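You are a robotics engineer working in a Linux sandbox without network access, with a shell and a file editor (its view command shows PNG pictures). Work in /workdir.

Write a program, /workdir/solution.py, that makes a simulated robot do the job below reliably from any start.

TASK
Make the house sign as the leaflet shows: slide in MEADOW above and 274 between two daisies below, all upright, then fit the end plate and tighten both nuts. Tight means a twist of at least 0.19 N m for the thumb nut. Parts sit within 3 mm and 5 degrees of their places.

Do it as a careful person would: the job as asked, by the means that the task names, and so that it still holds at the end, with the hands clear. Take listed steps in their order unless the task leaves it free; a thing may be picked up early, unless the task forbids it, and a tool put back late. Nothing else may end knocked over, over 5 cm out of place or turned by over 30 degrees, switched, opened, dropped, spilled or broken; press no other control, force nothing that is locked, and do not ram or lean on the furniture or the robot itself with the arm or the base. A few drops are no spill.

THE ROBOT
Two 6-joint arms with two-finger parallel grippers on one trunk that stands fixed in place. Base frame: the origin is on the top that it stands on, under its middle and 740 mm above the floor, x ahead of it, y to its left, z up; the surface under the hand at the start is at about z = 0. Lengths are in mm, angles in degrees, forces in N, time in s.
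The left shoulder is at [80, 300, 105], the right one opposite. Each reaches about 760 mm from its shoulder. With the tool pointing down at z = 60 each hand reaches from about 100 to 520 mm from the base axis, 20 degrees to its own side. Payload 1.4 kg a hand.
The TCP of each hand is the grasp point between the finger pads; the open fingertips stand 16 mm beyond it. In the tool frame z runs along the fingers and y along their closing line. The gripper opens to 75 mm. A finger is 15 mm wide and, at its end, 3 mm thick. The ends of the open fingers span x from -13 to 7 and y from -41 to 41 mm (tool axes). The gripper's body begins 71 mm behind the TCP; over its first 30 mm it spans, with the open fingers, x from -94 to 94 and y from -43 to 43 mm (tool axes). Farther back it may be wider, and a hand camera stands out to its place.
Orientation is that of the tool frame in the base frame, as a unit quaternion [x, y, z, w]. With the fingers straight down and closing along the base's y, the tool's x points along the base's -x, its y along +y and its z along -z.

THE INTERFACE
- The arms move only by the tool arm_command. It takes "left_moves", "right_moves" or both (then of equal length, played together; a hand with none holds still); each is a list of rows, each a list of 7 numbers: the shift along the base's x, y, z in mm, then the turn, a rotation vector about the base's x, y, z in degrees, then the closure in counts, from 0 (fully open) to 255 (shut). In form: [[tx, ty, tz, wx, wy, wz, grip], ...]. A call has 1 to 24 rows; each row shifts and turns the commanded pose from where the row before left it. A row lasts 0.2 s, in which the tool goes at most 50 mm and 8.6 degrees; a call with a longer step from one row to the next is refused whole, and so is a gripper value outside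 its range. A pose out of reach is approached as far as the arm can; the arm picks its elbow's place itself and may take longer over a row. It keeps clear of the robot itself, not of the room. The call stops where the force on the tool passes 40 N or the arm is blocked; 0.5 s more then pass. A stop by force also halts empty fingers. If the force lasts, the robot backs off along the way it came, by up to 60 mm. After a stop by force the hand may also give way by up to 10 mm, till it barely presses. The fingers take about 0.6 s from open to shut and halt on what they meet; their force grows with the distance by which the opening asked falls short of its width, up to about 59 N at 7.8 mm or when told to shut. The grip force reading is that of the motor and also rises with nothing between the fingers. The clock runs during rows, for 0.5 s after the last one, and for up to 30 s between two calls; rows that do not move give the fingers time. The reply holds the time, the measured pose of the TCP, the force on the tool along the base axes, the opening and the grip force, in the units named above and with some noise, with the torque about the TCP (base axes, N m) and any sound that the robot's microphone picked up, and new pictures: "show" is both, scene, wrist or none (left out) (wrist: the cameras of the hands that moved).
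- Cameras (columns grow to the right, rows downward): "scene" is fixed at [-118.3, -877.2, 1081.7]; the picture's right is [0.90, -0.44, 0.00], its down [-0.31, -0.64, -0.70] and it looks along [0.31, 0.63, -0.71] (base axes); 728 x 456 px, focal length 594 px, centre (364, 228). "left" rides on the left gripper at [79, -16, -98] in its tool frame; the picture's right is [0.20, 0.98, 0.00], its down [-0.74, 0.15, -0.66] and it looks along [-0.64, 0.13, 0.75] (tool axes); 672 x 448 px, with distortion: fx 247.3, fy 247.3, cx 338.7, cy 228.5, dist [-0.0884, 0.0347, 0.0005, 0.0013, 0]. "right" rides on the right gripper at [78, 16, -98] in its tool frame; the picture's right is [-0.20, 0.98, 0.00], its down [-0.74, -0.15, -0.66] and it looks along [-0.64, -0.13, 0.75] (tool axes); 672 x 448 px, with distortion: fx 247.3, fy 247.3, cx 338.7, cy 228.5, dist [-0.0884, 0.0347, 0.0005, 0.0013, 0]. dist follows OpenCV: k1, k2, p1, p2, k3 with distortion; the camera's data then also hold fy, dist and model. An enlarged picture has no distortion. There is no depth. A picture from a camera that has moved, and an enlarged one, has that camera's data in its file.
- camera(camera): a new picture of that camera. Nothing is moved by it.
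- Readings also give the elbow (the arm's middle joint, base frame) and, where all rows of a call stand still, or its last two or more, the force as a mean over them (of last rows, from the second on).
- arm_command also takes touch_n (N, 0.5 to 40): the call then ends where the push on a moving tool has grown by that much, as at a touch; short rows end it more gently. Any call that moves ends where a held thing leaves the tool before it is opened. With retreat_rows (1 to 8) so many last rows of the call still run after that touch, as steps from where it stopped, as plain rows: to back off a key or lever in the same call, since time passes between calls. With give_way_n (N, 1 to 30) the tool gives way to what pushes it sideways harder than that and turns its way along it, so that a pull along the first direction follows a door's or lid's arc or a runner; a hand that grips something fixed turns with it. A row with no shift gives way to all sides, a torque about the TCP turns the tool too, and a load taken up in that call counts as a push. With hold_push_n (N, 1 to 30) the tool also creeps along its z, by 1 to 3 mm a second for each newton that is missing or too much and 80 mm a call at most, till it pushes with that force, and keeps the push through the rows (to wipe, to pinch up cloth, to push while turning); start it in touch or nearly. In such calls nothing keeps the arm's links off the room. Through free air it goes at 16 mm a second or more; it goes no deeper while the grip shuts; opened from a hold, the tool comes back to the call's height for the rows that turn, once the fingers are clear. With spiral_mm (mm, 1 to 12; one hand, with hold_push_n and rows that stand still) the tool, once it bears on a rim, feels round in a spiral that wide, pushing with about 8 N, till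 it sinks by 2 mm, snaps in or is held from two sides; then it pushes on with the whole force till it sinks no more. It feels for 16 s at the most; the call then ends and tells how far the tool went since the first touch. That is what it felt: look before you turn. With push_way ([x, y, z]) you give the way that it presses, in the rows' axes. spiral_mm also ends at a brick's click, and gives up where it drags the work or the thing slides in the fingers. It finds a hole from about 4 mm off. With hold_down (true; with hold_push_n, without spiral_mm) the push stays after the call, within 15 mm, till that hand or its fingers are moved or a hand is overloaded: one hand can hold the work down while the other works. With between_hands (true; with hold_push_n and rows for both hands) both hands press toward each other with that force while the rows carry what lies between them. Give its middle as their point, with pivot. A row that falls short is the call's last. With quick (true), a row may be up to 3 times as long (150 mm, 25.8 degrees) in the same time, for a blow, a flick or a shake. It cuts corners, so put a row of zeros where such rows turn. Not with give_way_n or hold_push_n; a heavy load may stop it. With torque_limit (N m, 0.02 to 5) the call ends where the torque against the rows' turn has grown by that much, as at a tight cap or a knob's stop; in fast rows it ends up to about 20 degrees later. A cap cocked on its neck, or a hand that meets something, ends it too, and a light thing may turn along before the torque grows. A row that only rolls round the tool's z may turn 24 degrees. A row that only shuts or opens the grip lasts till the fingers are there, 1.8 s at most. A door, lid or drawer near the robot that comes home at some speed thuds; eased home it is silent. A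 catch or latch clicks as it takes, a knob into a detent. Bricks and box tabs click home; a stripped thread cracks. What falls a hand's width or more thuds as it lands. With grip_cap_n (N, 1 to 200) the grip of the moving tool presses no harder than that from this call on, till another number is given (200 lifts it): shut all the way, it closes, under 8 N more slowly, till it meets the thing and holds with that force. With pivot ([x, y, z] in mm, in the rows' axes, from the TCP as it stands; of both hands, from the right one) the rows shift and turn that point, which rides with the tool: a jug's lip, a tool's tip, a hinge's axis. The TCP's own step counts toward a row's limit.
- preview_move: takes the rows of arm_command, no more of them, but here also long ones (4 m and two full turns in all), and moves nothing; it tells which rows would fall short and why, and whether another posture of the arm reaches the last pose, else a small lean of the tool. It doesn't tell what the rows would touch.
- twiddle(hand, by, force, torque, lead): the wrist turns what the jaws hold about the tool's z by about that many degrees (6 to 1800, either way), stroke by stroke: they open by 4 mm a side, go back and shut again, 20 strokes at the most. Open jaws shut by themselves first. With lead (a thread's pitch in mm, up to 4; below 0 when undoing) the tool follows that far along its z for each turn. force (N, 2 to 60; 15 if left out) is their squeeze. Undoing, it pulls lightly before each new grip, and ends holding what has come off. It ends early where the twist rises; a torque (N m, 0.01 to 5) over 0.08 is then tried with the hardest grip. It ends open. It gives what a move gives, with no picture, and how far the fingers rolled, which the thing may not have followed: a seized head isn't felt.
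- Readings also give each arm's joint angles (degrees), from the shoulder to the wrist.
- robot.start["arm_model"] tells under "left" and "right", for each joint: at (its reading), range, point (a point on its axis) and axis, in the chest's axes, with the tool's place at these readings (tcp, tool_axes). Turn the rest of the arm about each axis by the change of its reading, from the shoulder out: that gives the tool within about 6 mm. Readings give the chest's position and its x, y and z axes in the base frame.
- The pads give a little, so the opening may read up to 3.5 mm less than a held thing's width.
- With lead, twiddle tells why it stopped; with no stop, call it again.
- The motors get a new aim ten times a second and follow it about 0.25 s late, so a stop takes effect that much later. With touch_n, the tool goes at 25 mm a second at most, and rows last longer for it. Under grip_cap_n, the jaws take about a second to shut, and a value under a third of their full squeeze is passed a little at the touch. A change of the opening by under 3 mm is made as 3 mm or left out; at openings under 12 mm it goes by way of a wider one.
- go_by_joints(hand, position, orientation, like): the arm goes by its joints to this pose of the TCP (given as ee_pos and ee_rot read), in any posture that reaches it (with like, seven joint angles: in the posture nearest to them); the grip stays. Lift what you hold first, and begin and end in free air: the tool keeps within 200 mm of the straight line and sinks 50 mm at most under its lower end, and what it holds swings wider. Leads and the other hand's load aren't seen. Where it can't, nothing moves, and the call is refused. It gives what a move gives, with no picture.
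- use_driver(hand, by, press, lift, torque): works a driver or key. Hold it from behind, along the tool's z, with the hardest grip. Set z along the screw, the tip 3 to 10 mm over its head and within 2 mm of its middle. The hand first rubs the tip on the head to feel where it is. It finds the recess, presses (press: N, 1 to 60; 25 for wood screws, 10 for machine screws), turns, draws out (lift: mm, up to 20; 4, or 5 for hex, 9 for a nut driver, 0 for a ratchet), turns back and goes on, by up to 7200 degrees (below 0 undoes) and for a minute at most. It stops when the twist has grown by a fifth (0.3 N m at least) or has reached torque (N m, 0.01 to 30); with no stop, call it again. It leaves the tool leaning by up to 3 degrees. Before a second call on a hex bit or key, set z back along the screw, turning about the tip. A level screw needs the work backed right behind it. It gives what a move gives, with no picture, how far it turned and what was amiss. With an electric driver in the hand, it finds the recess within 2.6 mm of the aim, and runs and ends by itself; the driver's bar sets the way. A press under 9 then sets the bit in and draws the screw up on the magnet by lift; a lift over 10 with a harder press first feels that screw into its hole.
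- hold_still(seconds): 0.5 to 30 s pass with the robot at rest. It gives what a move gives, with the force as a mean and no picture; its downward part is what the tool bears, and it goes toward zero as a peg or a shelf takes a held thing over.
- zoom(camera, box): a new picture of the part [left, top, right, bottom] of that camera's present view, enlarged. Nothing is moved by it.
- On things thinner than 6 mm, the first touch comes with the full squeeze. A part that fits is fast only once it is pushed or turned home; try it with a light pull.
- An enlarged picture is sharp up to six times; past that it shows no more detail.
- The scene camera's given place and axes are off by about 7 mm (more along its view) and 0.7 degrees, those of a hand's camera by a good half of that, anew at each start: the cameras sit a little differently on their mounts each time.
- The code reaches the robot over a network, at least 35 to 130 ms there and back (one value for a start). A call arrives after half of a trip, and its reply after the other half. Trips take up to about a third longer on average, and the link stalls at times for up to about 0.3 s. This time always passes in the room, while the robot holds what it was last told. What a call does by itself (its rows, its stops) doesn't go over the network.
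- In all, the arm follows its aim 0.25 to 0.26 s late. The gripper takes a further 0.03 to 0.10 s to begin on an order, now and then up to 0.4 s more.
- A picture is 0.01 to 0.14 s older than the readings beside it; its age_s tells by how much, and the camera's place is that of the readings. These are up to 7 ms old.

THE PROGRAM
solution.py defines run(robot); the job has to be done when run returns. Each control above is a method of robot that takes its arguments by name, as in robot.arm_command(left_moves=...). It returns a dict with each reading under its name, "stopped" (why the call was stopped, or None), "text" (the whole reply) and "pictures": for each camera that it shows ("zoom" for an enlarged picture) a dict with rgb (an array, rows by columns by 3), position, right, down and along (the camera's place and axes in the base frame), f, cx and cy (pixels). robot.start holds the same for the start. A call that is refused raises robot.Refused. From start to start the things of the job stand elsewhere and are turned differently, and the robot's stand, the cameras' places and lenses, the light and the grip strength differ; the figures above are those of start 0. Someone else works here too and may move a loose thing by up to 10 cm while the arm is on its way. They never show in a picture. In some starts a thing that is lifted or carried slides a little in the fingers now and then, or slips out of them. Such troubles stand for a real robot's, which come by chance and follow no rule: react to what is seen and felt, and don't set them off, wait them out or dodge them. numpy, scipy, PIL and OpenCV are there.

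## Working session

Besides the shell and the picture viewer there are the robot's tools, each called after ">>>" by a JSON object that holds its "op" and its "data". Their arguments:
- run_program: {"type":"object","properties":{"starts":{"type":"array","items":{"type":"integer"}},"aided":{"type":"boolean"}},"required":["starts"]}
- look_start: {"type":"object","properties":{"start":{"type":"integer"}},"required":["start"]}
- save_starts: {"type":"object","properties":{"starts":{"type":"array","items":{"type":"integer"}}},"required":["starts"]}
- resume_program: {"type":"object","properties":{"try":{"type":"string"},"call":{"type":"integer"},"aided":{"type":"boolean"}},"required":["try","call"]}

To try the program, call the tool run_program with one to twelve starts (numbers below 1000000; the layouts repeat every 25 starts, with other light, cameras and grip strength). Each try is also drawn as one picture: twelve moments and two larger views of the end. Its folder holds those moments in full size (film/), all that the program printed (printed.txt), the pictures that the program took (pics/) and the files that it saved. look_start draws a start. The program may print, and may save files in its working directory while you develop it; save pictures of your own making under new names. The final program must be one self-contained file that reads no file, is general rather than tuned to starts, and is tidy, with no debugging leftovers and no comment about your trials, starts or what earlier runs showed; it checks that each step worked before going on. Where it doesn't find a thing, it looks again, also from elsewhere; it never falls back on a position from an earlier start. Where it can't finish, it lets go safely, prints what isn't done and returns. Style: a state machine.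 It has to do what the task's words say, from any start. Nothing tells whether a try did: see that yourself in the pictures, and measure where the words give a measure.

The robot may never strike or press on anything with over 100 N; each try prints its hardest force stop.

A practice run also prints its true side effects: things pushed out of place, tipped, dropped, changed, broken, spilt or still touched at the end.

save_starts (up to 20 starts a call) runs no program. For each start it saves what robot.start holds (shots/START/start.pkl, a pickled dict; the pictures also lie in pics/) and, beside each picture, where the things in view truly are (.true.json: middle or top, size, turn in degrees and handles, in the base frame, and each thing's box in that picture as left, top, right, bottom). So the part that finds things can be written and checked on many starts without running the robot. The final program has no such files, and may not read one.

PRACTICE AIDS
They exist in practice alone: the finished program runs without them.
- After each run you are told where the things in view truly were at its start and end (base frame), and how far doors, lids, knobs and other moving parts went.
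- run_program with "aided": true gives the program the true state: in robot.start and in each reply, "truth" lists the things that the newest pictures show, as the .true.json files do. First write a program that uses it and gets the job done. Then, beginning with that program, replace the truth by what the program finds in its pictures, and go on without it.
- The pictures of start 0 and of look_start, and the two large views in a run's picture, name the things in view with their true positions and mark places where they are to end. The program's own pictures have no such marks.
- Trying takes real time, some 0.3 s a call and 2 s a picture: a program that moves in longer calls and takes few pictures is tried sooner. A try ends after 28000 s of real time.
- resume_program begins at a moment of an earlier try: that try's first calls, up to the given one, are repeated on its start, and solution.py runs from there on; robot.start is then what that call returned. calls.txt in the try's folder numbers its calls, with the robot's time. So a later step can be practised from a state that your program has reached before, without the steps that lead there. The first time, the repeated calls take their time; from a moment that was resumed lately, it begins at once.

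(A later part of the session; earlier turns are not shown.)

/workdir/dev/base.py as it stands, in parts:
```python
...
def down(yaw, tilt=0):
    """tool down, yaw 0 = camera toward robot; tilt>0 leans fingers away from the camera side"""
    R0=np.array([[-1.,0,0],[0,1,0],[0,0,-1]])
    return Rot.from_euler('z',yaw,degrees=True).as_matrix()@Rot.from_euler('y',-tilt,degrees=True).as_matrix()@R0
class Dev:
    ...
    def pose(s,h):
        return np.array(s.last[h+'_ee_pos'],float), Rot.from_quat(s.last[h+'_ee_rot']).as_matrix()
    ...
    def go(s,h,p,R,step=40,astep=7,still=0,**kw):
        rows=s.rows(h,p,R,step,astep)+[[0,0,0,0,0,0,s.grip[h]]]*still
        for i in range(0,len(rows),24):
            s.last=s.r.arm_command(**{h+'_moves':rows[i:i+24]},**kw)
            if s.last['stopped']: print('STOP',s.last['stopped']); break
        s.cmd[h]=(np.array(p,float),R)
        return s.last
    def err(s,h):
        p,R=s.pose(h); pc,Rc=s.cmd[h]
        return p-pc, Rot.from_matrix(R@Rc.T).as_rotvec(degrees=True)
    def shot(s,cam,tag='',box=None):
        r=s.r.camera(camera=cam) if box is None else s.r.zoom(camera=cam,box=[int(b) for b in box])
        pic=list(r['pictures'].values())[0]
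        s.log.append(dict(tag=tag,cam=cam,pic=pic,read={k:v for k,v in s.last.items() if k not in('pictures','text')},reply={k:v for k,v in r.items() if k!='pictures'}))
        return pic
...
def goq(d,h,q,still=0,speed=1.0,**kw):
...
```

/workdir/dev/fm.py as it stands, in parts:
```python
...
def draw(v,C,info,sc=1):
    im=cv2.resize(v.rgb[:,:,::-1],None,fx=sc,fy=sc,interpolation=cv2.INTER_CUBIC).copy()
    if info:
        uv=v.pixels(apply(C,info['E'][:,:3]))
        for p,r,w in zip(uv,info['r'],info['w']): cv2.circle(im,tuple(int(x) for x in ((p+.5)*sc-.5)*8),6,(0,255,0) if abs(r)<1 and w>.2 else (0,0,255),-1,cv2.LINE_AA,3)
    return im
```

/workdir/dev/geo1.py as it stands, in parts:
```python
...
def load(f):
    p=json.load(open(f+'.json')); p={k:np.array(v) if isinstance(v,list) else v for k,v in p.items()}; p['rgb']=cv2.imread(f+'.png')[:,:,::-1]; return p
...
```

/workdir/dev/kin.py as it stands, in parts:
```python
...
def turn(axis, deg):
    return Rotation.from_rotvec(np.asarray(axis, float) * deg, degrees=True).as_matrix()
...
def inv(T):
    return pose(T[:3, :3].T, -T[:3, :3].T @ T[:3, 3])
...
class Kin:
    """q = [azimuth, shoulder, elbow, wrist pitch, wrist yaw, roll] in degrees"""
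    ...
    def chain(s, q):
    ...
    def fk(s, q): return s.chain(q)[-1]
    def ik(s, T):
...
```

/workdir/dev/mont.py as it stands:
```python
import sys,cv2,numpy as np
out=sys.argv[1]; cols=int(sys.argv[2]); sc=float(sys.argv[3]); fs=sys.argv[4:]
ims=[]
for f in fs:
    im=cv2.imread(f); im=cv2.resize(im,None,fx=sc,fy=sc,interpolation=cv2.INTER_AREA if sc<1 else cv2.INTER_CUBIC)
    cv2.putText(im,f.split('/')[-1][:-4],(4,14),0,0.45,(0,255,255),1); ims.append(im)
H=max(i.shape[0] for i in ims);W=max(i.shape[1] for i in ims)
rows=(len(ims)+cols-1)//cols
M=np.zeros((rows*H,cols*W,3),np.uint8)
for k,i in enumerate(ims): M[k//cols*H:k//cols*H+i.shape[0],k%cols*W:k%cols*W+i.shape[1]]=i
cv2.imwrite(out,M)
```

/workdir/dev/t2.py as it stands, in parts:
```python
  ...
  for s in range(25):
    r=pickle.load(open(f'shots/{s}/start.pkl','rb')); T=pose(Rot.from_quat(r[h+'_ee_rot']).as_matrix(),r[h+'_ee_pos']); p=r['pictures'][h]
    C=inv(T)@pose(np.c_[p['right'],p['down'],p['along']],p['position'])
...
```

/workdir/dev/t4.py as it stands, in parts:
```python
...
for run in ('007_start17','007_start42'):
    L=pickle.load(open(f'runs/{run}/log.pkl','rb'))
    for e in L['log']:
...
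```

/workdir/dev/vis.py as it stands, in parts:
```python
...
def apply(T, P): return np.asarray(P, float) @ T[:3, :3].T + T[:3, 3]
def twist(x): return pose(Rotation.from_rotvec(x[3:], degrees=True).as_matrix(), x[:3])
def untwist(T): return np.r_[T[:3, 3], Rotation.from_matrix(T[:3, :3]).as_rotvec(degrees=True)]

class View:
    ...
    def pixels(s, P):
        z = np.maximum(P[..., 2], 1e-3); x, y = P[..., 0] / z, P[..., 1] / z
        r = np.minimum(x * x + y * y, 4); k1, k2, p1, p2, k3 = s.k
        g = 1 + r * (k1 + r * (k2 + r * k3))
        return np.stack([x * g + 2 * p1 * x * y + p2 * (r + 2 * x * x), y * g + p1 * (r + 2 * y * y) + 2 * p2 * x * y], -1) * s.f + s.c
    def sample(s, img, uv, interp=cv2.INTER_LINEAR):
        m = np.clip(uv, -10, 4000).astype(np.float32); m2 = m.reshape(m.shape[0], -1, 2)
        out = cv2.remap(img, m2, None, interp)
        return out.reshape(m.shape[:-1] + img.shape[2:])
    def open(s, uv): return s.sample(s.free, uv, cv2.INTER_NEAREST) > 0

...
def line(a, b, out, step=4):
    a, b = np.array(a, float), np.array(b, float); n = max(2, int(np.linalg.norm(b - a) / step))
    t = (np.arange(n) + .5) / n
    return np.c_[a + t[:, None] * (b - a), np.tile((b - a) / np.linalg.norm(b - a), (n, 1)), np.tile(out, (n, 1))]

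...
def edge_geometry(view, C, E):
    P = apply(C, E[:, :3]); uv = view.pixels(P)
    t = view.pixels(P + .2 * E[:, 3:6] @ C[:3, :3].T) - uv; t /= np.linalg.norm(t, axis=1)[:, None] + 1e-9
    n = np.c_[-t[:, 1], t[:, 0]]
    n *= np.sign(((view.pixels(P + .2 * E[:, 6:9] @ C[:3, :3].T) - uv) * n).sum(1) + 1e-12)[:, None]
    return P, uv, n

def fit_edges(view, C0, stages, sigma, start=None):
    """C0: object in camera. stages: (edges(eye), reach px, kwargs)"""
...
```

View /workdir/tmp/a.png

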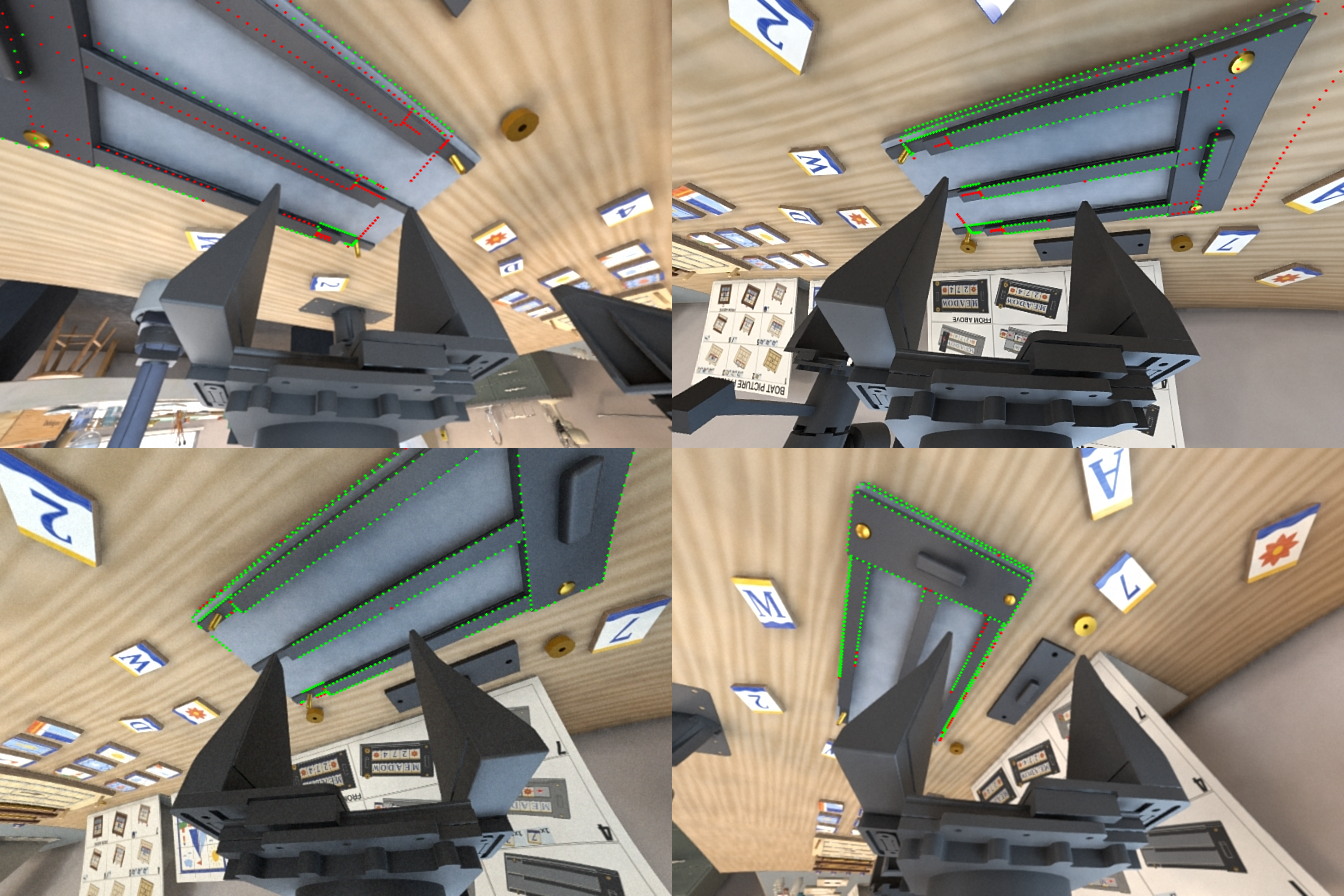

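```bash
cd /workdir; cat > dev/t5.py <<'E'
import sys; sys.path.insert(0,'dev')
from base import *; from vis import *
from scipy.optimize import least_squares
D=pickle.load(open('tmp/cal.pkl','rb')); st=pickle.load(open('shots/17/start.pkl','rb'))
F=pose(turn(Z,-88),(331,-8,0))
AX=[Z,Y,Y,Y,X,Z]
def torques(k,q):
    ch=k.chain(q); coms=[(1,(0,0,132),1.4),(2,(-55,0,125),1.0),(3,(0,0,50),.45),(4,(0,0,10),.4),(5,(10,0,70),.8)]
    t=np.zeros(6)
    for j in range(6):
        a=ch[j][:3,:3]@AX[j]
        for l,c,m in coms:
            if l>=j: t[j]+=a@np.cross(apply(ch[l],c)-ch[j][:3,3],[0,0,-9.81*m])/1000
    return t
for run in ('007_start17','007_start42'):
  for h in ('left','right'):
    k=Kin(st,h); S=[d for d in D if d['run']==run and d['h']==h and d['share']>.85]
    M0=pose(Rot.from_euler('ZYX',[78.3 if h=='left' else 101.7,0,-41.03],degrees=True).as_matrix(),(78.7,-16.4 if h=='left' else 16.4,-97.8))
    Ms=[inv(pose(Rot.from_quat(d['rd'][h+'_ee_rot']).as_matrix(),d['rd'][h+'_ee_pos']))@d['read'] for d in S]
    M0[:3,3]=np.mean([m[:3,3] for m in Ms],0)
    for d in S:
        d['q']=k.ik(d['read']@inv(M0)); d['tau']=torques(k,d['q']); d['dir']=np.sign(d['tag']['q']-d['tag']['q0'])
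    e=np.array([untwist(inv(d['read'])@F@inv(d['C'])) for d in S]); print(run,h,len(S),'raw mean',e.mean(0),'sd',e.std(0))
    for name,use in (('offset',(0,0,0)),('flex',(1,0,0)),('flex+play',(1,1,0)),('flex+play+scale',(1,1,1))):
        def res(x,full=False):
            r=[]
            for d in S:
                q=d['q']+x[:6]+use[0]*x[12:18]*d['tau']+use[1]*x[18:24]*d['dir']+use[2]*x[27:33]*(d['q']-[0,20,80,75,0,0])/57
                T=k.fk(q)@M0@twist(x[6:12]); Fx=F@twist([x[24],x[25],0,0,0,x[26]])
                tip=inv(M0)@pose(p=(0,0,16))
                r.append(untwist(inv(T@tip)@Fx@inv(d['C'])@tip))
            r=np.array(r)
            return r if full else np.r_[(r/[.5,.5,.5,.15,.15,.15]).ravel(),x[:24]/np.r_[[3]*6,4,4,4,.5,.5,.5,[2]*6,[1]*6],x[24:27]/.3,x[27:]/2]
        s=least_squares(res,np.zeros(33),loss='soft_l1'); r=res(s.x,True)
        print('  ',name,'mad',1.48*np.median(np.abs(r),0))
        if use[1] and not use[2] or use[2]: print('      off',s.x[:6],'mount',s.x[6:12],'\n      flex',s.x[12:18],'play',s.x[18:24],'scale',s.x[27:])
E
time python3 dev/t5.py
```

```text
007_start17 left 25 raw mean [ 1.47 -0.1  -2.52  2.21  0.62 -0.37] sd [5.01 5.44 5.27 1.12 2.09 1.81]
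   offset mad [0.77 1.1  0.69 0.31 0.25 0.2 ]
   flex mad [0.76 0.86 0.71 0.32 0.24 0.21]
   flex+play mad [0.79 0.77 0.72 0.28 0.19 0.1 ]
      off [ 1.31  1.4  -0.85  2.32 -0.5  -1.33] mount [-3.8   3.44 -2.14 -0.44  0.15  0.22] 
      flex [ 0.   -0.04  0.22  0.48  0.07  0.22] play [-0.14 -0.03 -0.03  0.04 -0.07 -0.03] scale [0. 0. 0. 0. 0. 0.]
   flex+play+scale mad [0.78 0.92 0.55 0.31 0.22 0.09]
      off [ 1.06  0.97 -0.85  2.03 -0.45 -1.42] mount [-3.83  4.13 -3.03 -0.42  0.21  0.28] 
      flex [ 0.    0.03  0.22  1.42  0.53 -0.2 ] play [-0.13 -0.02 -0.01 -0.03 -0.08 -0.02] scale [-0.33 -0.37  0.3   1.86  0.43 -0.  ]
007_start17 right 37 raw mean [-1.51 -2.13 -1.28  1.36 -0.65  0.49] sd [2.32 2.3  2.9  1.21 1.24 1.03]
   offset mad [1.28 1.15 1.   0.23 0.22 0.25]
   flex mad [0.86 0.88 1.07 0.25 0.23 0.24]
   flex+play mad [0.47 0.88 1.15 0.26 0.19 0.17]
      off [0.14 0.01 5.39 0.08 1.66 0.95] mount [-2.93  1.81 -3.36 -0.14  0.2   0.37] 
      flex [-0.    0.02 -0.72  1.19  0.03  0.7 ] play [-0.14 -0.03 -0.04 -0.01 -0.04  0.  ] scale [0. 0. 0. 0. 0. 0.]
   flex+play+scale mad [0.52 0.76 0.86 0.2  0.17 0.13]
      off [ 0.32  3.14  2.37 -0.31  1.62  0.98] mount [-3.06  2.66 -4.76 -0.01  0.14  0.3 ] 
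      flex [ 0.   -0.33 -0.15  1.57  2.64 -0.54] play [-0.12 -0.02 -0.03 -0.04 -0.04  0.  ] scale [-0.24  2.98  0.47  2.47  1.73 -0.06]
007_start42 left 23 raw mean [-0.11  1.34 -5.11  2.02  1.87  0.29] sd [5.49 3.63 7.22 1.67 1.84 1.79]
   offset mad [1.15 1.08 1.01 0.24 0.17 0.22]
   flex mad [1.16 0.68 0.94 0.23 0.13 0.22]
   flex+play mad [0.84 0.89 0.82 0.24 0.12 0.11]
      off [ 1.22  1.11 -1.86  2.6  -0.61 -1.63] mount [-4.13  1.2  -6.94 -0.03  0.15  0.23] 
      flex [ 0.   -0.01  0.32  1.03 -0.65  0.48] play [-0.16 -0.06  0.01  0.12 -0.13 -0.01] scale [0. 0. 0. 0. 0. 0.]
   flex+play+scale mad [0.62 0.75 0.59 0.2  0.11 0.11]
      off [ 0.84  1.23 -1.7   2.48 -0.59 -1.65] mount [-3.99  1.7  -7.83  0.01  0.16  0.24] 
      flex [-0.    0.01  0.26  1.66  0.18  0.04] play [-0.14 -0.06 -0.02  0.05 -0.13  0.04] scale [-0.47  0.16  0.53  1.61  0.47 -0.07]
007_start42 right 38 raw mean [-2.04 -1.14  2.58  1.66 -0.75 -0.1 ] sd [2.14 1.81 2.97 1.32 1.3  1.05]
   offset mad [1.45 0.85 1.57 0.18 0.32 0.22]
   flex mad [0.98 0.96 1.32 0.17 0.26 0.22]
   flex+play mad [0.65 1.   1.25 0.23 0.3  0.22]
      off [0.07 0.37 4.96 0.37 1.82 0.62] mount [-2.07  2.28  1.35  0.18 -0.02  0.1 ] 
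      flex [ 0.   -0.01 -0.71  1.22  0.16  0.45] play [-0.14 -0.01 -0.04 -0.02 -0.06  0.  ] scale [0. 0. 0. 0. 0. 0.]
   flex+play+scale mad [0.61 0.79 1.01 0.23 0.24 0.17]
      off [0.21 3.59 2.39 0.04 1.79 0.67] mount [-2.13  3.06 -0.02  0.32 -0.09  0.04] 
      flex [-0.   -0.38 -0.23  1.62  2.98 -0.49] play [-0.13 -0.01 -0.03 -0.06 -0.07  0.  ] scale [-0.19  3.2   0.55  2.09  1.91 -0.04]
real	0m54.411s
user	0m54.494s
sys	0m0.076s
```

```bash
cd /workdir; cat > solution.py <<'E'
import sys,os
sys.path.insert(0,'/workdir/dev')
from base import *
def run(robot):
    d=Dev(robot); h='left'; k=Kin(robot.start,h); out=[]
    def rd(): p,R=d.pose(h); return k.ik(pose(R,p))
    for P,yaw,tilt in (([330,100,80],60,0),([200,150,80],-60,0),([450,50,90],-100,15)):
        q=k.ik(pose(down(yaw,0)if tilt==0 else down(-30,tilt),P)); s=np.array([1,1,-1,1,1,1.])
        goq(d,h,q-3*s); goq(d,h,q)
        for i in list(range(0,5))+list(range(3,-11,-1))+list(range(-9,3)):
            qc=q+.25*i*s; goq(d,h,qc); a=rd(); out.append((i,qc,a,q,s,d.last[h+'_wrist_force']))
        d.last=robot.hold_still(seconds=1); out.append((99,qc,rd(),q,s,d.last[h+'_wrist_force']))
        d.last=robot.hold_still(seconds=10); out.append((99,qc,rd(),q,s,d.last[h+'_wrist_force']))
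    pickle.dump(out,open('fr.pkl','wb'))
    # contact
    d.grip[h]=255; goq(d,h,k.ik(pose(down(-30),[200,100,70])),still=3)
    for z in (40,34,30,28,26,24,22,20,18,16,14,12,10,8,6,3,0,6,12,18,24,30,36):
        d.go(h,[200,100,z],down(-30),step=10); print(z,d.last[h+'_ee_pos'],d.last[h+'_wrist_force'],d.err(h)[1])
E
```

```text
(no output)
```

>>> {"op": "run_program", "data": {"starts": [17]}}

```text
start 17: the program ran to its end; ended at 139 s after 129 calls; force stops 0; side effects: none; picture: runs/008_start17/film.png
truly, at the start (base frame, mm): slate sign frame middle [331.0, -8.0, 19.0], turned -88.0 degrees; letter m tile middle [175.0, -8.0, 4.0], turned 25.0 degrees; letter e tile middle [153.0, 279.0, 4.0], turned 10.0 degrees; letter a tile middle [413.0, 249.0, 4.0], turned -127.0 degrees; letter d tile middle [338.0, -421.0, 4.0], turned 160.0 degrees; letter o tile middle [296.0, 238.0, 4.0], turned -91.0 degrees; letter w tile middle [262.0, -280.0, 4.0], turned 171.0 degrees; daisy tile middle [599.0, 295.0, 4.0], turned -124.0 degrees; number two tile middle [155.0, -185.0, 4.0], turned -156.0 degrees; number seven tile middle [494.0, 193.0, 4.0], turned -97.0 degrees; number four tile middle [487.0, -408.0, 4.0], turned 180.0 degrees; daisy tile middle [363.0, -312.0, 4.0], turned -4.0 degrees; end plate middle [484.0, 17.0, 10.0], turned 1.0 degrees; thumb nut middle [486.0, 135.0, 7.0], turned -130.0 degrees; thumb nut middle [454.0, -164.0, 7.0], turned -154.0 degrees; number five tile middle [369.0, 330.0, 4.0], turned -94.0 degrees
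truly, at the end (base frame, mm): slate sign frame middle [331.0, -8.0, 19.0], turned -88.0 degrees; letter m tile middle [175.0, -8.0, 4.0], turned 25.0 degrees; letter e tile middle [153.0, 279.0, 4.0], turned 10.0 degrees; letter a tile middle [413.0, 249.0, 4.0], turned -127.0 degrees; letter d tile middle [338.0, -421.0, 4.0], turned 160.0 degrees; letter o tile middle [296.0, 238.0, 4.0], turned -91.0 degrees; letter w tile middle [262.0, -280.0, 4.0], turned 171.0 degrees; daisy tile middle [599.0, 295.0, 4.0], turned -124.0 degrees; number two tile middle [155.0, -185.0, 4.0], turned -156.0 degrees; number seven tile middle [494.0, 193.0, 4.0], turned -97.0 degrees; number four tile middle [487.0, -408.0, 4.0], turned 180.0 degrees; daisy tile middle [363.0, -312.0, 4.0], turned -4.0 degrees; end plate middle [484.0, 17.0, 10.0], turned 1.0 degrees; thumb nut middle [486.0, 135.0, 7.0], turned -130.0 degrees; thumb nut middle [454.0, -164.0, 7.0], turned -154.0 degrees; number five tile middle [369.0, 330.0, 4.0], turned -94.0 degrees
40 [202.1, 100.0, 43.7] [0.6, 0.7, 0.1] [-0.53 -0.21  0.09]
34 [202.2, 99.0, 37.6] [-0.1, 0.3, 1.2] [-0.56 -0.32 -0.02]
30 [201.6, 99.8, 34.4] [-0.5, 0.9, 0.7] [-0.56 -0.32 -0.02]
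28 [201.2, 100.3, 31.8] [1.0, -1.1, 0.8] [-0.42 -0.24 -0.02]
26 [201.5, 99.9, 30.0] [-0.3, 0.0, 0.3] [-0.56 -0.32 -0.02]
24 [202.0, 99.8, 28.3] [0.1, 0.0, 1.8] [-0.56 -0.32  0.09]
22 [202.0, 99.2, 25.1] [-0.5, -0.2, 0.3] [-0.53 -0.21 -0.02]
20 [202.0, 99.5, 23.5] [0.4, -0.8, 0.9] [-0.42 -0.24  0.09]
18 [202.1, 99.1, 21.7] [0.1, 0.6, 0.7] [-0.56 -0.32 -0.02]
16 [201.9, 99.5, 19.2] [1.0, 0.7, 0.2] [-0.56 -0.32 -0.02]
14 [201.0, 99.9, 16.8] [0.2, -0.3, 1.3] [-0.31 -0.27 -0.02]
12 [201.4, 99.9, 16.4] [0.0, 0.8, 4.8] [-0.56 -0.32 -0.02]
10 [201.4, 99.8, 16.3] [0.7, 1.2, 6.9] [-0.56 -0.32 -0.02]
8 [201.3, 99.7, 16.2] [1.1, 0.7, 7.3] [-0.56 -0.32 -0.02]
6 [201.3, 99.7, 16.1] [0.6, 0.0, 8.7] [-0.56 -0.32 -0.02]
3 [201.3, 99.7, 16.0] [1.5, 0.1, 10.0] [-0.56 -0.32 -0.02]
0 [201.5, 99.4, 15.8] [1.2, -0.1, 13.0] [-0.56 -0.32 -0.02]
6 [201.5, 99.5, 16.1] [0.7, -0.3, 7.4] [-0.56 -0.32 -0.02]
12 [201.3, 100.1, 16.7] [0.4, -0.3, 3.0] [-0.42 -0.24  0.09]
18 [200.2, 101.8, 17.5] [-0.2, 0.1, 0.0] [-0.08  0.14  0.09]
24 [198.4, 102.9, 20.5] [-0.2, -0.8, -0.9] [ 0.48  0.46 -0.02]
30 [199.7, 101.9, 26.4] [0.0, 1.0, -1.0] [ 0.37  0.49 -0.02]
36 [198.6, 101.9, 31.7] [0.2, -1.1, -0.7] [ 0.48  0.46 -0.02]
```

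```bash
cd /workdir; R=$(ls -d runs/*|tail -1); python3 -c "
import pickle,numpy as np
np.set_printoptions(precision=2,suppress=True,linewidth=200)
o=pickle.load(open('$R/fr.pkl','rb')); n=len(o)//3
for j in range(n): print('%5.2f'%(o[j][0]*.25),'|'.join(' '.join('%5.2f'%x for x in (o[j+k*n][2]-o[j+k*n][3])*o[j][4]) for k in range(3)))
"
```

```text
 0.00 -0.28 -1.03 -0.87 -0.47 -0.16 -0.53|-0.14 -0.53 -0.63 -0.46 -0.01 -0.30|-0.03 -0.65 -0.56 -0.54 -0.32 -0.14
 0.25 -0.20 -0.57 -0.53 -0.33 -0.18 -0.46| 0.23  0.01 -0.20 -0.03  0.18 -0.18| 0.15 -0.64 -0.47 -0.23  0.19  0.19
 0.50  0.18  0.14  0.14  0.38  0.18 -0.08| 0.25  0.03 -0.19 -0.03  0.18 -0.16| 0.36 -0.69 -0.69 -0.37  0.48  0.25
 0.75  0.22  0.15  0.18  0.40  0.18 -0.03| 0.38  0.37  0.14  0.28  0.29  0.39| 0.36  0.13  0.35  0.51  0.31  0.13
 1.00  0.85  0.33  0.30  0.45  0.78  0.85| 0.80  0.71  0.46  0.58  0.76  0.71| 0.72  0.30  0.56  0.70  0.74  0.91
 0.75  0.69  0.41  0.44  0.51  0.78  0.85| 0.55  0.76  0.52  0.63  0.66  0.65| 0.66  0.26  0.47  0.66  0.72  0.82
 0.50  0.71  0.40  0.42  0.51  0.78  0.87| 0.65  0.78  0.51  0.61  0.66  0.65| 0.48  0.28  0.69  0.53  0.59  0.80
 0.25  0.46  0.39  0.43  0.44  0.43  0.71| 0.52  0.61  0.43  0.28  0.40  0.53| 0.36  0.17 -0.01  0.05  0.56  0.43
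 0.00  0.29  0.45  0.45  0.43  0.27  0.04| 0.41  0.64  0.43  0.26  0.40  0.42| 0.24  0.41  0.36  0.36  0.37  0.45
-0.25 -0.07  0.11 -0.31 -0.32 -0.06 -0.07| 0.09  0.60  0.40  0.20  0.26  0.19| 0.06  0.43  0.24 -0.01  0.19 -0.15
-0.50 -0.25  0.12 -0.33 -0.34 -0.06 -0.25|-0.20  0.08 -0.10 -0.14 -0.11  0.06|-0.16  0.26 -0.43 -0.47  0.05 -0.24
-0.75 -0.57 -0.22 -0.44 -0.41 -0.55 -0.47|-0.21 -0.51 -0.52 -0.55 -0.19 -0.05|-0.53  0.30 -0.43 -0.35 -0.45 -0.33
-1.00 -0.85 -0.39 -0.58 -0.76 -0.99 -0.59|-1.02 -0.51 -0.65 -0.91 -0.89 -0.76|-0.86 -0.17 -1.02 -1.14 -0.76 -0.69
-1.25 -0.92 -0.35 -0.58 -0.65 -0.95 -0.66|-1.05 -0.61 -0.76 -0.92 -0.89 -0.78|-0.97 -0.19 -0.91 -1.01 -0.79 -0.80
-1.50 -1.27 -1.19 -1.53 -1.47 -1.07 -1.42|-1.10 -0.86 -0.97 -1.17 -1.12 -1.09|-1.44 -0.65 -1.48 -1.57 -1.34 -1.40
-1.75 -1.74 -1.34 -1.64 -1.70 -1.58 -1.82|-1.49 -0.82 -0.93 -1.23 -1.28 -1.38|-1.46 -0.68 -1.56 -1.62 -1.35 -1.43
-2.00 -1.69 -1.29 -1.59 -1.65 -1.47 -1.68|-1.49 -1.77 -1.69 -1.72 -1.41 -1.31|-1.82 -1.16 -1.92 -1.89 -1.69 -1.59
-2.25 -2.04 -1.59 -2.13 -2.11 -1.88 -2.01|-1.98 -1.65 -1.61 -1.90 -1.98 -1.79|-2.00 -1.19 -1.98 -1.77 -1.81 -1.76
-2.50 -2.40 -1.60 -2.09 -2.07 -2.40 -2.27|-2.17 -1.65 -1.73 -2.01 -1.99 -1.97|-2.30 -1.60 -2.04 -1.90 -2.23 -2.32
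-2.25 -2.41 -1.60 -2.02 -2.00 -2.41 -2.28|-2.21 -1.54 -1.63 -1.87 -2.05 -2.02|-2.28 -1.53 -2.15 -2.05 -2.34 -2.29
-2.00 -2.21 -1.77 -2.30 -2.16 -2.25 -2.24|-2.03 -1.58 -1.73 -1.82 -2.01 -1.99|-2.13 -1.59 -2.27 -1.89 -2.23 -2.30
-1.75 -2.12 -1.75 -2.25 -2.13 -2.24 -2.14|-1.85 -1.65 -1.80 -1.84 -1.64 -1.82|-2.01 -1.56 -2.20 -1.85 -2.20 -2.19
-1.50 -1.91 -1.69 -2.21 -2.09 -1.88 -2.04|-1.85 -1.65 -1.80 -1.84 -1.64 -1.82|-1.69 -1.67 -1.84 -1.64 -1.43 -1.71
-1.25 -1.58 -1.58 -1.53 -1.52 -1.62 -1.81|-1.42 -1.53 -1.73 -1.52 -1.36 -1.41|-1.63 -1.62 -1.82 -1.62 -1.54 -1.78
-1.00 -1.56 -1.54 -1.49 -1.52 -1.62 -1.80|-1.40 -1.52 -1.70 -1.50 -1.36 -1.39|-1.29 -1.52 -1.67 -1.44 -1.19 -1.72
-0.75 -1.12 -1.22 -1.32 -1.14 -1.12 -1.12|-1.19 -1.07 -1.35 -1.18 -1.19 -1.28|-0.99 -1.32 -1.10 -1.00 -0.92 -1.13
-0.50 -0.89 -1.21 -1.17 -1.00 -1.12 -0.88|-0.75 -0.83 -0.86 -0.84 -0.79 -1.00|-0.81 -1.18 -0.86 -0.90 -0.85 -0.84
-0.25 -0.59 -0.56 -0.36 -0.31 -0.63 -0.68|-0.47 -0.26 -0.42 -0.32 -0.55 -0.72|-0.48 -0.61 -0.05  0.06 -0.44 -0.83
 0.00 -0.25 -0.54 -0.46 -0.45 -0.22 -0.40|-0.45 -0.25 -0.40 -0.32 -0.55 -0.70|-0.35 -0.54 -0.03  0.04 -0.51 -0.69
 0.25 -0.23 -0.55 -0.47 -0.45 -0.22 -0.39| 0.09  0.12 -0.06  0.03  0.08  0.09|-0.01 -0.22  0.20  0.28 -0.29 -0.16
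 0.50  0.19 -0.06 -0.05  0.22  0.14 -0.06| 0.11  0.13 -0.05  0.03  0.08  0.11| 0.30 -0.05  0.11  0.35  0.24 -0.06
24.75  0.20 -0.04 -0.01  0.25  0.14 -0.06| 0.09  0.15 -0.02  0.05  0.08  0.09| 0.31 -0.02  0.18  0.40  0.24 -0.06
24.75  0.26 -0.10 -0.09  0.13  0.20 -0.16| 0.11  0.12  0.05  0.03  0.04  0.11| 0.33 -0.05  0.15  0.27  0.21 -0.00
```

```bash
cd /workdir; cat > solution.py <<'E'
import sys,os
sys.path.insert(0,'/workdir/dev')
from base import *
def run(robot):
    d=Dev(robot); h='left'; k=Kin(robot.start,h); out=[]
    def rd(): p,R=d.pose(h); return k.ik(pose(R,p))
    goq(d,h,k.ik(pose(down(60),[330,100,80])))
    Z0=[0,0,0,0,0,0,0]
    for name,n,z,kw in (('1row',1,0,{}),('5row',5,0,{}),('5+4',5,4,{}),('15row',15,0,{}),('touch',3,0,dict(touch_n=10)),('1+10',1,10,{})):
        P=[];Q=[]
        for i in range(10):
            d.last=robot.arm_command(left_moves=[[0,0,20,0,0,0,0]]+[[0,0,-20/n,0,0,0,0]]*n+[Z0]*z,**kw); P.append(d.err(h)[0]); Q.append(rd())
        print(name,'mean',np.mean(P,0),'sd',np.std(P,0),'q sd',np.std(Q,0))
    for i in range(10):
        d.last=robot.arm_command(left_moves=[Z0]); print('zero',d.err(h)[0],rd())
    for i in range(8):
        d.last=robot.arm_command(left_moves=[[0,0,-.01,0,0,0,0]]); print('tiny',d.err(h)[0],rd())
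    for i in range(8):
        d.last=robot.arm_command(left_moves=[[0,0,-.3,0,0,0,0]]); print('.3',d.err(h)[0],rd())
E
```

```text
(no output)
```

>>> {"op": "run_program", "data": {"starts": [17]}}

```text
start 17: the program ran to its end; ended at 164 s after 87 calls; force stops 0; side effects: none; picture: runs/009_start17/film.png
truly, at the start (base frame, mm): slate sign frame middle [331.0, -8.0, 19.0], turned -88.0 degrees; letter m tile middle [175.0, -8.0, 4.0], turned 25.0 degrees; letter e tile middle [153.0, 279.0, 4.0], turned 10.0 degrees; letter a tile middle [413.0, 249.0, 4.0], turned -127.0 degrees; letter d tile middle [338.0, -421.0, 4.0], turned 160.0 degrees; letter o tile middle [296.0, 238.0, 4.0], turned -91.0 degrees; letter w tile middle [262.0, -280.0, 4.0], turned 171.0 degrees; daisy tile middle [599.0, 295.0, 4.0], turned -124.0 degrees; number two tile middle [155.0, -185.0, 4.0], turned -156.0 degrees; number seven tile middle [494.0, 193.0, 4.0], turned -97.0 degrees; number four tile middle [487.0, -408.0, 4.0], turned 180.0 degrees; daisy tile middle [363.0, -312.0, 4.0], turned -4.0 degrees; end plate middle [484.0, 17.0, 10.0], turned 1.0 degrees; thumb nut middle [486.0, 135.0, 7.0], turned -130.0 degrees; thumb nut middle [454.0, -164.0, 7.0], turned -154.0 degrees; number five tile middle [369.0, 330.0, 4.0], turned -94.0 degrees
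truly, at the end (base frame, mm): slate sign frame middle [331.0, -8.0, 19.0], turned -88.0 degrees; letter m tile middle [175.0, -8.0, 4.0], turned 25.0 degrees; letter e tile middle [153.0, 279.0, 4.0], turned 10.0 degrees; letter a tile middle [413.0, 249.0, 4.0], turned -127.0 degrees; letter d tile middle [338.0, -421.0, 4.0], turned 160.0 degrees; letter o tile middle [296.0, 238.0, 4.0], turned -91.0 degrees; letter w tile middle [262.0, -280.0, 4.0], turned 171.0 degrees; daisy tile middle [599.0, 295.0, 4.0], turned -124.0 degrees; number two tile middle [155.0, -185.0, 4.0], turned -156.0 degrees; number seven tile middle [494.0, 193.0, 4.0], turned -97.0 degrees; number four tile middle [487.0, -408.0, 4.0], turned 180.0 degrees; daisy tile middle [363.0, -312.0, 4.0], turned -4.0 degrees; end plate middle [484.0, 17.0, 10.0], turned 1.0 degrees; thumb nut middle [486.0, 135.0, 7.0], turned -130.0 degrees; thumb nut middle [454.0, -164.0, 7.0], turned -154.0 degrees; number five tile middle [369.0, 330.0, 4.0], turned -94.0 degrees
1row mean [ 0.63 -0.4   2.45] sd [0.75 0.51 0.86] q sd [0.06 0.1  0.16 0.21 0.05 0.07]
5row mean [ 0.51 -0.41  3.18] sd [0.32 0.32 0.38] q sd [0.05 0.04 0.1  0.09 0.03 0.05]
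5+4 mean [ 0.38 -0.65  2.85] sd [0.43 0.16 0.46] q sd [0.04 0.05 0.12 0.08 0.02 0.04]
15row mean [ 0.03 -0.6   5.28] sd [0.41 0.33 1.46] q sd [0.04 0.07 0.37 0.35 0.02 0.03]
touch mean [ 0.37 -0.69  6.97] sd [0.41 0.36 0.34] q sd [0.07 0.05 0.1  0.08 0.02 0.05]
1+10 mean [ 0.07 -0.3   5.93] sd [0.71 0.36 0.72] q sd [0.05 0.04 0.17 0.1  0.03 0.03]
zero [ 1.1 -0.7  7.1] [-28.9   13.94  97.57  68.1    0.24 -88.9 ]
zero [ 1.1 -0.7  7.1] [-28.93  14.03  97.45  68.23   0.18 -88.93]
zero [ 1.1 -0.7  7.1] [-28.93  14.03  97.45  68.23   0.18 -88.93]
zero [ 1.1 -0.6  7. ] [-28.92  14.02  97.48  68.2    0.18 -88.92]
zero [ 1.  -0.6  7. ] [-28.92  14.    97.51  68.2    0.18 -88.93]
zero [ 1.  -0.6  7. ] [-28.92  14.    97.51  68.2    0.18 -88.93]
zero [ 1.  -0.6  6.9] [-28.92  14.    97.53  68.18   0.18 -88.93]
zero [ 1.  -0.6  6.9] [-28.92  14.    97.53  68.18   0.18 -88.93]
zero [ 0.9 -0.6  6.9] [-28.93  13.98  97.55  68.17   0.18 -88.93]
zero [ 0.9 -0.5  6.8] [-28.92  13.98  97.58  68.15   0.18 -88.92]
tiny [ 0.9 -0.5  6.8] [-28.92  13.98  97.58  68.15   0.18 -88.92]
tiny [ 0.9 -0.5  6.8] [-28.92  13.98  97.58  68.15   0.18 -88.92]
tiny [ 0.8 -0.5  6.7] [-28.93  13.96  97.62  68.12   0.18 -88.93]
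tiny [ 0.8 -0.5  6.7] [-28.93  13.96  97.62  68.12   0.18 -88.93]
tiny [ 0.8 -0.5  6.7] [-28.93  13.96  97.62  68.12   0.18 -88.93]
tiny [ 0.8 -0.5  6.7] [-28.91  14.1   97.45  68.31   0.22 -88.91]
tiny [ 0.7 -0.4  6.7] [-28.9   14.07  97.49  68.3    0.22 -88.9 ]
tiny [ 0.6 -0.4  6.7] [-28.91  14.06  97.51  68.3    0.22 -88.91]
.3 [ 1.4 -0.3  6.7] [-28.85  14.04  97.53  68.14   0.18 -88.95]
.3 [ 1.  -0.7  6.6] [-28.94  14.02  97.57  68.11   0.18 -88.94]
.3 [ 0.6 -0.7  6.4] [-28.97  13.95  97.7   68.05   0.18 -88.97]
.3 [ 0.1 -1.1  6.1] [-29.05  14.07  97.63  68.16   0.22 -88.96]
.3 [ 0.1 -0.3  5.4] [-28.93  13.99  97.89  67.98   0.22 -88.94]
.3 [ 0.1 -0.3  5.4] [-28.93  13.99  97.89  67.98   0.22 -88.94]
.3 [ 0.4 -0.8  5.3] [-29.    13.98  97.93  67.8    0.18 -88.91]
.3 [ 0.1 -0.5  4.9] [-28.96  14.03  97.96  67.87   0.22 -88.97]
```

```bash
cd /workdir
python3 dev/mont.py tmp/a.png 2 1.1 runs/006_start13/pics/0{27,30,33}_left.png runs/006_start13/pics/000_right.png
```

```text
(no output)
```

View /workdir/tmp/a.png

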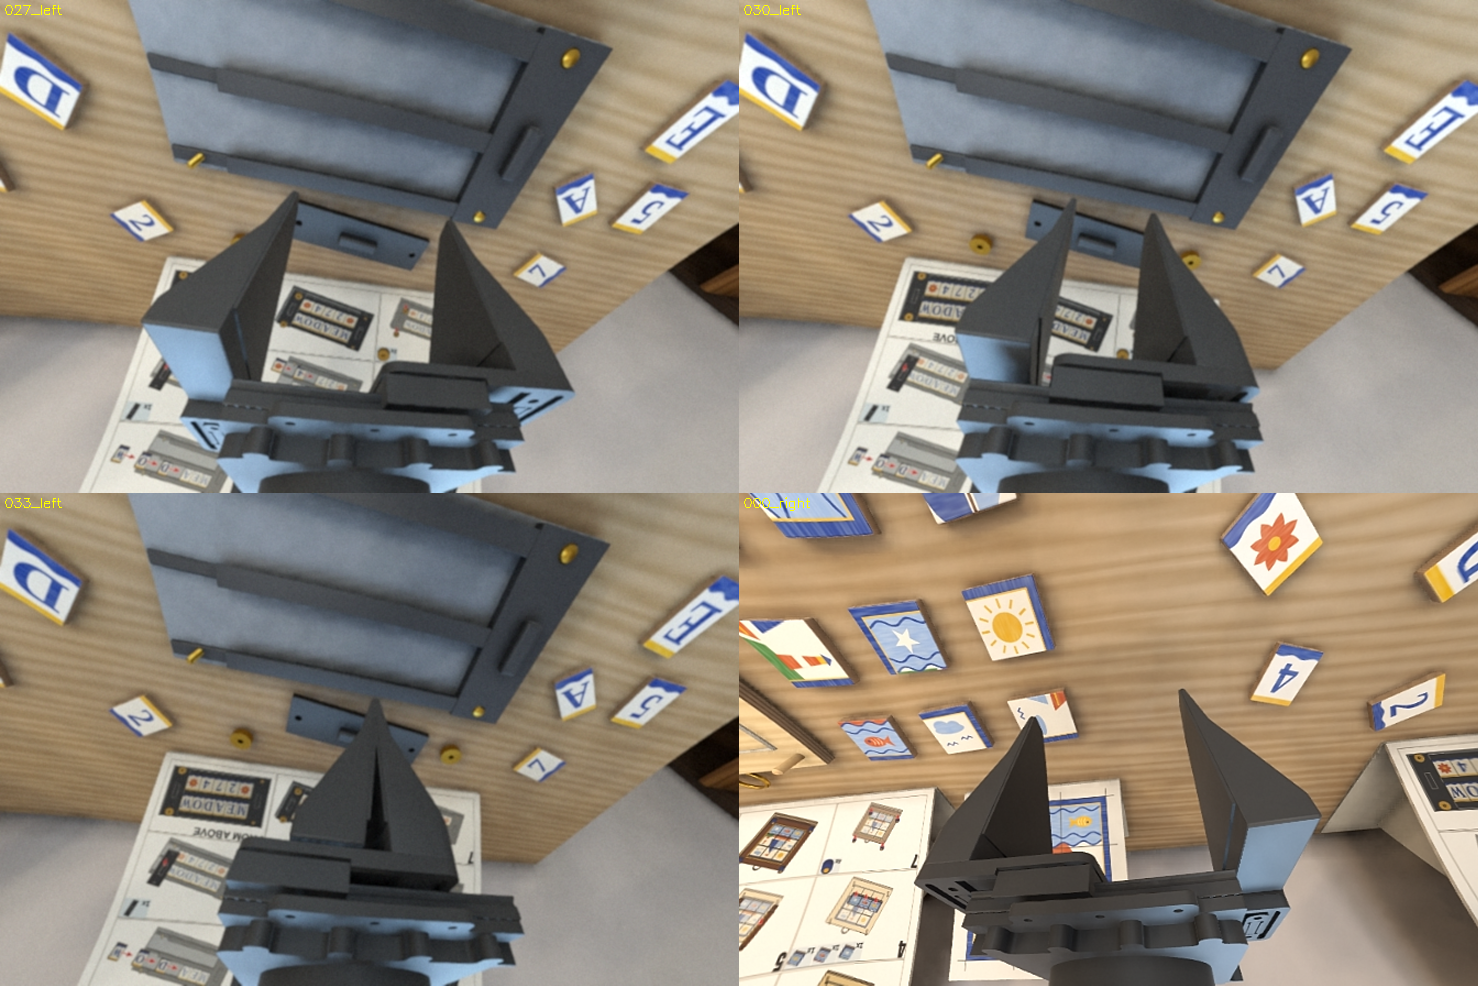

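```bash
cd /workdir; cat > dev/t6.py <<'E'
import sys; sys.path.insert(0,'dev')
from base import *; from vis import *
from scipy.optimize import least_squares
L=pickle.load(open('runs/006_start13/log.pkl','rb'))['log']; F=[e for e in L if e['tag']=='fing']
V=[View(e['pic']) for e in F]; G=[74.9,74.9,37.1,37.1,0,0]
Rm=Rot.from_euler('ZYX',[78.3,0,-41.03],degrees=True).as_matrix()
def px(i,P,s,m): return V[i].pixels((np.array(P)+[0,s*G[i]/2,0]-m)@Rm)
# apexes in the zooms
ob=[(1,-1,125,109),(1,1,568,194),(3,-1,240,131),(3,1,468,175)]
s=least_squares(lambda x:np.concatenate([px(i,[3.6,sg*1.5,16],sg,x)-[u,v] for i,sg,u,v in ob]),[79,-16,-98]); m=s.x; print(m,s.fun)
for name,sg,a,b in (('A kink',-1,(273,221),(319,225)),('A corner',-1,(143,319),(217,330)),('A ridge',-1,(219,330),(291,343)),('B kink',1,(470,255),(432,247)),('B corner',1,(574,390),(519,387)),('B in',1,(441,231),(409,227)),('B inlow',1,(431,362),(401,360)),('A inlow',-1,(266,388),(312,388))):
    s=least_squares(lambda P:np.r_[px(0,P,sg,m)-np.array(a)/1.1,px(2,P,sg,m)-np.array(b)/1.1],[0,0,0]); print(name,s.x,s.fun)
E
python3 dev/t6.py
```

```text
[ 71.99 -15.45 -98.61] [ 0.01  2.77  1.13 -2.55 -0.72  1.27 -0.36 -1.76]
A kink [ 2.01 -5.22 -6.41] [ 0.24 -1.49 -0.24  1.51]
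A corner [  4.07 -24.45 -60.03] [-0.07  0.54  0.07 -0.56]
A ridge [  4.16  -4.83 -60.72] [-0.22  1.68  0.21 -1.72]
B kink [-0.33  8.61 -5.25] [ 0.13 -0.78 -0.12  0.76]
B corner [  2.89  23.69 -67.26] [-0.02  0.34  0.02 -0.33]
B in [-11.26   4.43  24.96] [-0.13  0.71  0.12 -0.7 ]
B inlow [-75.29  14.13 -20.52] [-0.03  0.34  0.03 -0.33]
A inlow [-48.59   2.05 -52.86] [ 0.23 -2.1  -0.21  2.15]
```

```bash
cd /workdir; cat > dev/t7.py <<'E'
import sys; sys.path.insert(0,'dev')
from base import *; from vis import *
Rm=Rot.from_euler('ZYX',[78.3,0,-41.03],degrees=True).as_matrix(); M0=pose(Rm,(78.7,-16.4,-97.8))
S=np.diag([1,-1,1,1.]); SC=np.diag([-1,1,1,1.])
def meanview(run,h):
    L=pickle.load(open(f'runs/{run}/log.pkl','rb'))['log']; P=[e['pic'] for e in L if e['cam']==h and isinstance(e['tag'],dict)]
    return View(dict(P[0],rgb=np.exp(np.mean([np.log(p['rgb']+12.) for p in P],0))-12))
pics=[(h,meanview(r,h)) for r in('007_start17','007_start42') for h in('left','right')]
for s in range(25):
    r=pickle.load(open(f'shots/{s}/start.pkl','rb'))
    pics+=[(h,View(r['pictures'][h])) for h in('left','right')]
# outline vertices: finger, (x, y outward, z); unknown along the picture's normal
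zs=[14.5,11,6,0,-7,-15,-25,-35]
V={}
for sg in(-1,1):
    V[sg,'o']=np.array([(3.5,t,z) for z,t in zip(zs,[3,3.5,4.2,5,6.5,9.5,14,18])])
    V[sg,'i']=np.array([(x,0,z) for z,x in zip(zs,[-4,-6,-9,-12,-16,-21,-28,-35])],float)
    V[sg,'t']=np.array([(3.5,.8,16),(3.5,2.2,16)])
def edges():
    E=[]
    for (sg,k),P in V.items():
        Q=P*[1,sg,1]+[0,sg*37.5,0]
        for j in range(len(P)-1):
            e=line(Q[j],Q[j+1],{'o':sg*Y,'i':-sg*Y,'t':Z}[k],step=1.2 if k!='t' else .23)
            E.append(np.c_[e,np.full(len(e),list(V).index((sg,k))),j+(np.arange(len(e))+.5)/len(e)])
    return np.vstack(E)
def fit(h,v,E):
    M=M0
    if h=='right': E=E*[1,-1,1,1,-1,1,1,-1,1,1,1]; M=S@M0@SC
    C0=inv(M); best=None
    P,uv,n=edge_geometry(v,C0,E); lum=cv2.GaussianBlur(v.ch[...,0],(0,0),1)
    sh=np.stack(np.meshgrid(np.arange(-9,9.1),np.arange(-9,9.1),np.arange(-8,9,2.)),-1).reshape(-1,3)@C0[:3,:3]
    U=v.pixels(apply(C0,E[None,::3,:3]+sh[:,None])); sc=np.clip(v.sample(lum,U+2*n[::3])-v.sample(lum,U-2*n[::3]),-.3,.5).mean(1)
    C,i=fit_edges(v,C0,[(lambda eye:E,r,dict(signed=(1,0,0))) for r in(4,3,2,2)],(10,10,10,.4,.4,.4),start=C0@pose(p=sh[sc.argmax()]))
    M=inv(C)
    return (M if h=='left' else S@M@SC),i,C
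for it in range(6):
    E=edges(); R=[fit(h,v,E) for h,v in pics]; good=[r for r in R if r[1]['share']>(.5 if it<2 else .8)]
    X6=np.array([np.r_[r[0][:3,3]-M0[:3,3],Rot.from_matrix(r[0][:3,:3]@Rm.T).as_rotvec(degrees=True)] for r in good]); print(len(good),'mean',X6.mean(0),'sd',X6.std(0),'share',np.median([r[1]['share'] for r in R]))
    allE=np.vstack([np.c_[r[1]['E'][:,9:11],r[1]['r'],r[1]['w']] for r in good])
    for a,((sg,k),P) in enumerate(V.items()):
        m=allE[(allE[:,0]==a)&(allE[:,3]>.5)&(np.abs(allE[:,2])<2.5)]
        for j in range(len(P)):
            w=np.clip(1-np.abs(m[:,1]-j),0,1); d=(w*m[:,2]).sum()/w.sum()*.5
            if k=='t': P[j,2]+=d*.6; P[j,0]+=d*.8
            else: P[j,1]+=d*(1 if k=='o' else -1)
    if it>=2:
        for (sg,k),P in V.items(): P-=X6.mean(0)[:3]*[1,sg,1]
for k,P in V.items(): print(k,np.round(P,1).tolist())
print(np.array([np.r_[r[0][:3,3]-M0[:3,3],Rot.from_matrix(r[0][:3,:3]@Rm.T).as_rotvec(degrees=True),r[1]['share']] for r in R[:4]+[R[4+34],R[4+35],R[4+26]]]))
import fm
cv2.imwrite('tmp/a.png',np.vstack([np.hstack([fm.draw(pics[j][1],R[j][2],R[j][1],3)[450:900,600:1400] for j in js]) for js in ((0,1),(10,21))]))
E
python3 dev/t7.py
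```

```text
54 mean [ 0.3   0.72 -6.98  0.08 -0.06 -0.04] sd [3.29 2.57 3.76 0.13 0.06 0.08] share 0.6318681318681318
54 mean [ 0.57  0.8  -7.81  0.02 -0.01  0.  ] sd [3.4  2.54 3.11 0.13 0.09 0.1 ] share 0.6793478260869565
6 mean [ 3.8   3.52 -8.8  -0.19 -0.2   0.08] sd [3.55 2.12 2.39 0.1  0.06 0.08] share 0.7213114754098361/workdir/dev/t7.py:44: RuntimeWarning: invalid value encountered in scalar divide
  w=np.clip(1-np.abs(m[:,1]-j),0,1); d=(w*m[:,2]).sum()/w.sum()*.5
Traceback (most recent call last):
  File "/workdir/dev/t7.py", line 38, in <module>
    E=edges(); R=[fit(h,v,E) for h,v in pics]; good=[r for r in R if r[1]['share']>(.5 if it<2 else .8)]
  File "/workdir/dev/t7.py", line 24, in edges
    e=line(Q[j],Q[j+1],{'o':sg*Y,'i':-sg*Y,'t':Z}[k],step=1.2 if k!='t' else .23)
  File "/workdir/dev/vis.py", line 37, in line
    a, b = np.array(a, float), np.array(b, float); n = max(2, int(np.linalg.norm(b - a) / step))
                                                              ~~~^^^^^^^^^^^^^^^^^^^^^^^^^^^^^^
ValueError: cannot convert float NaN to integer
```

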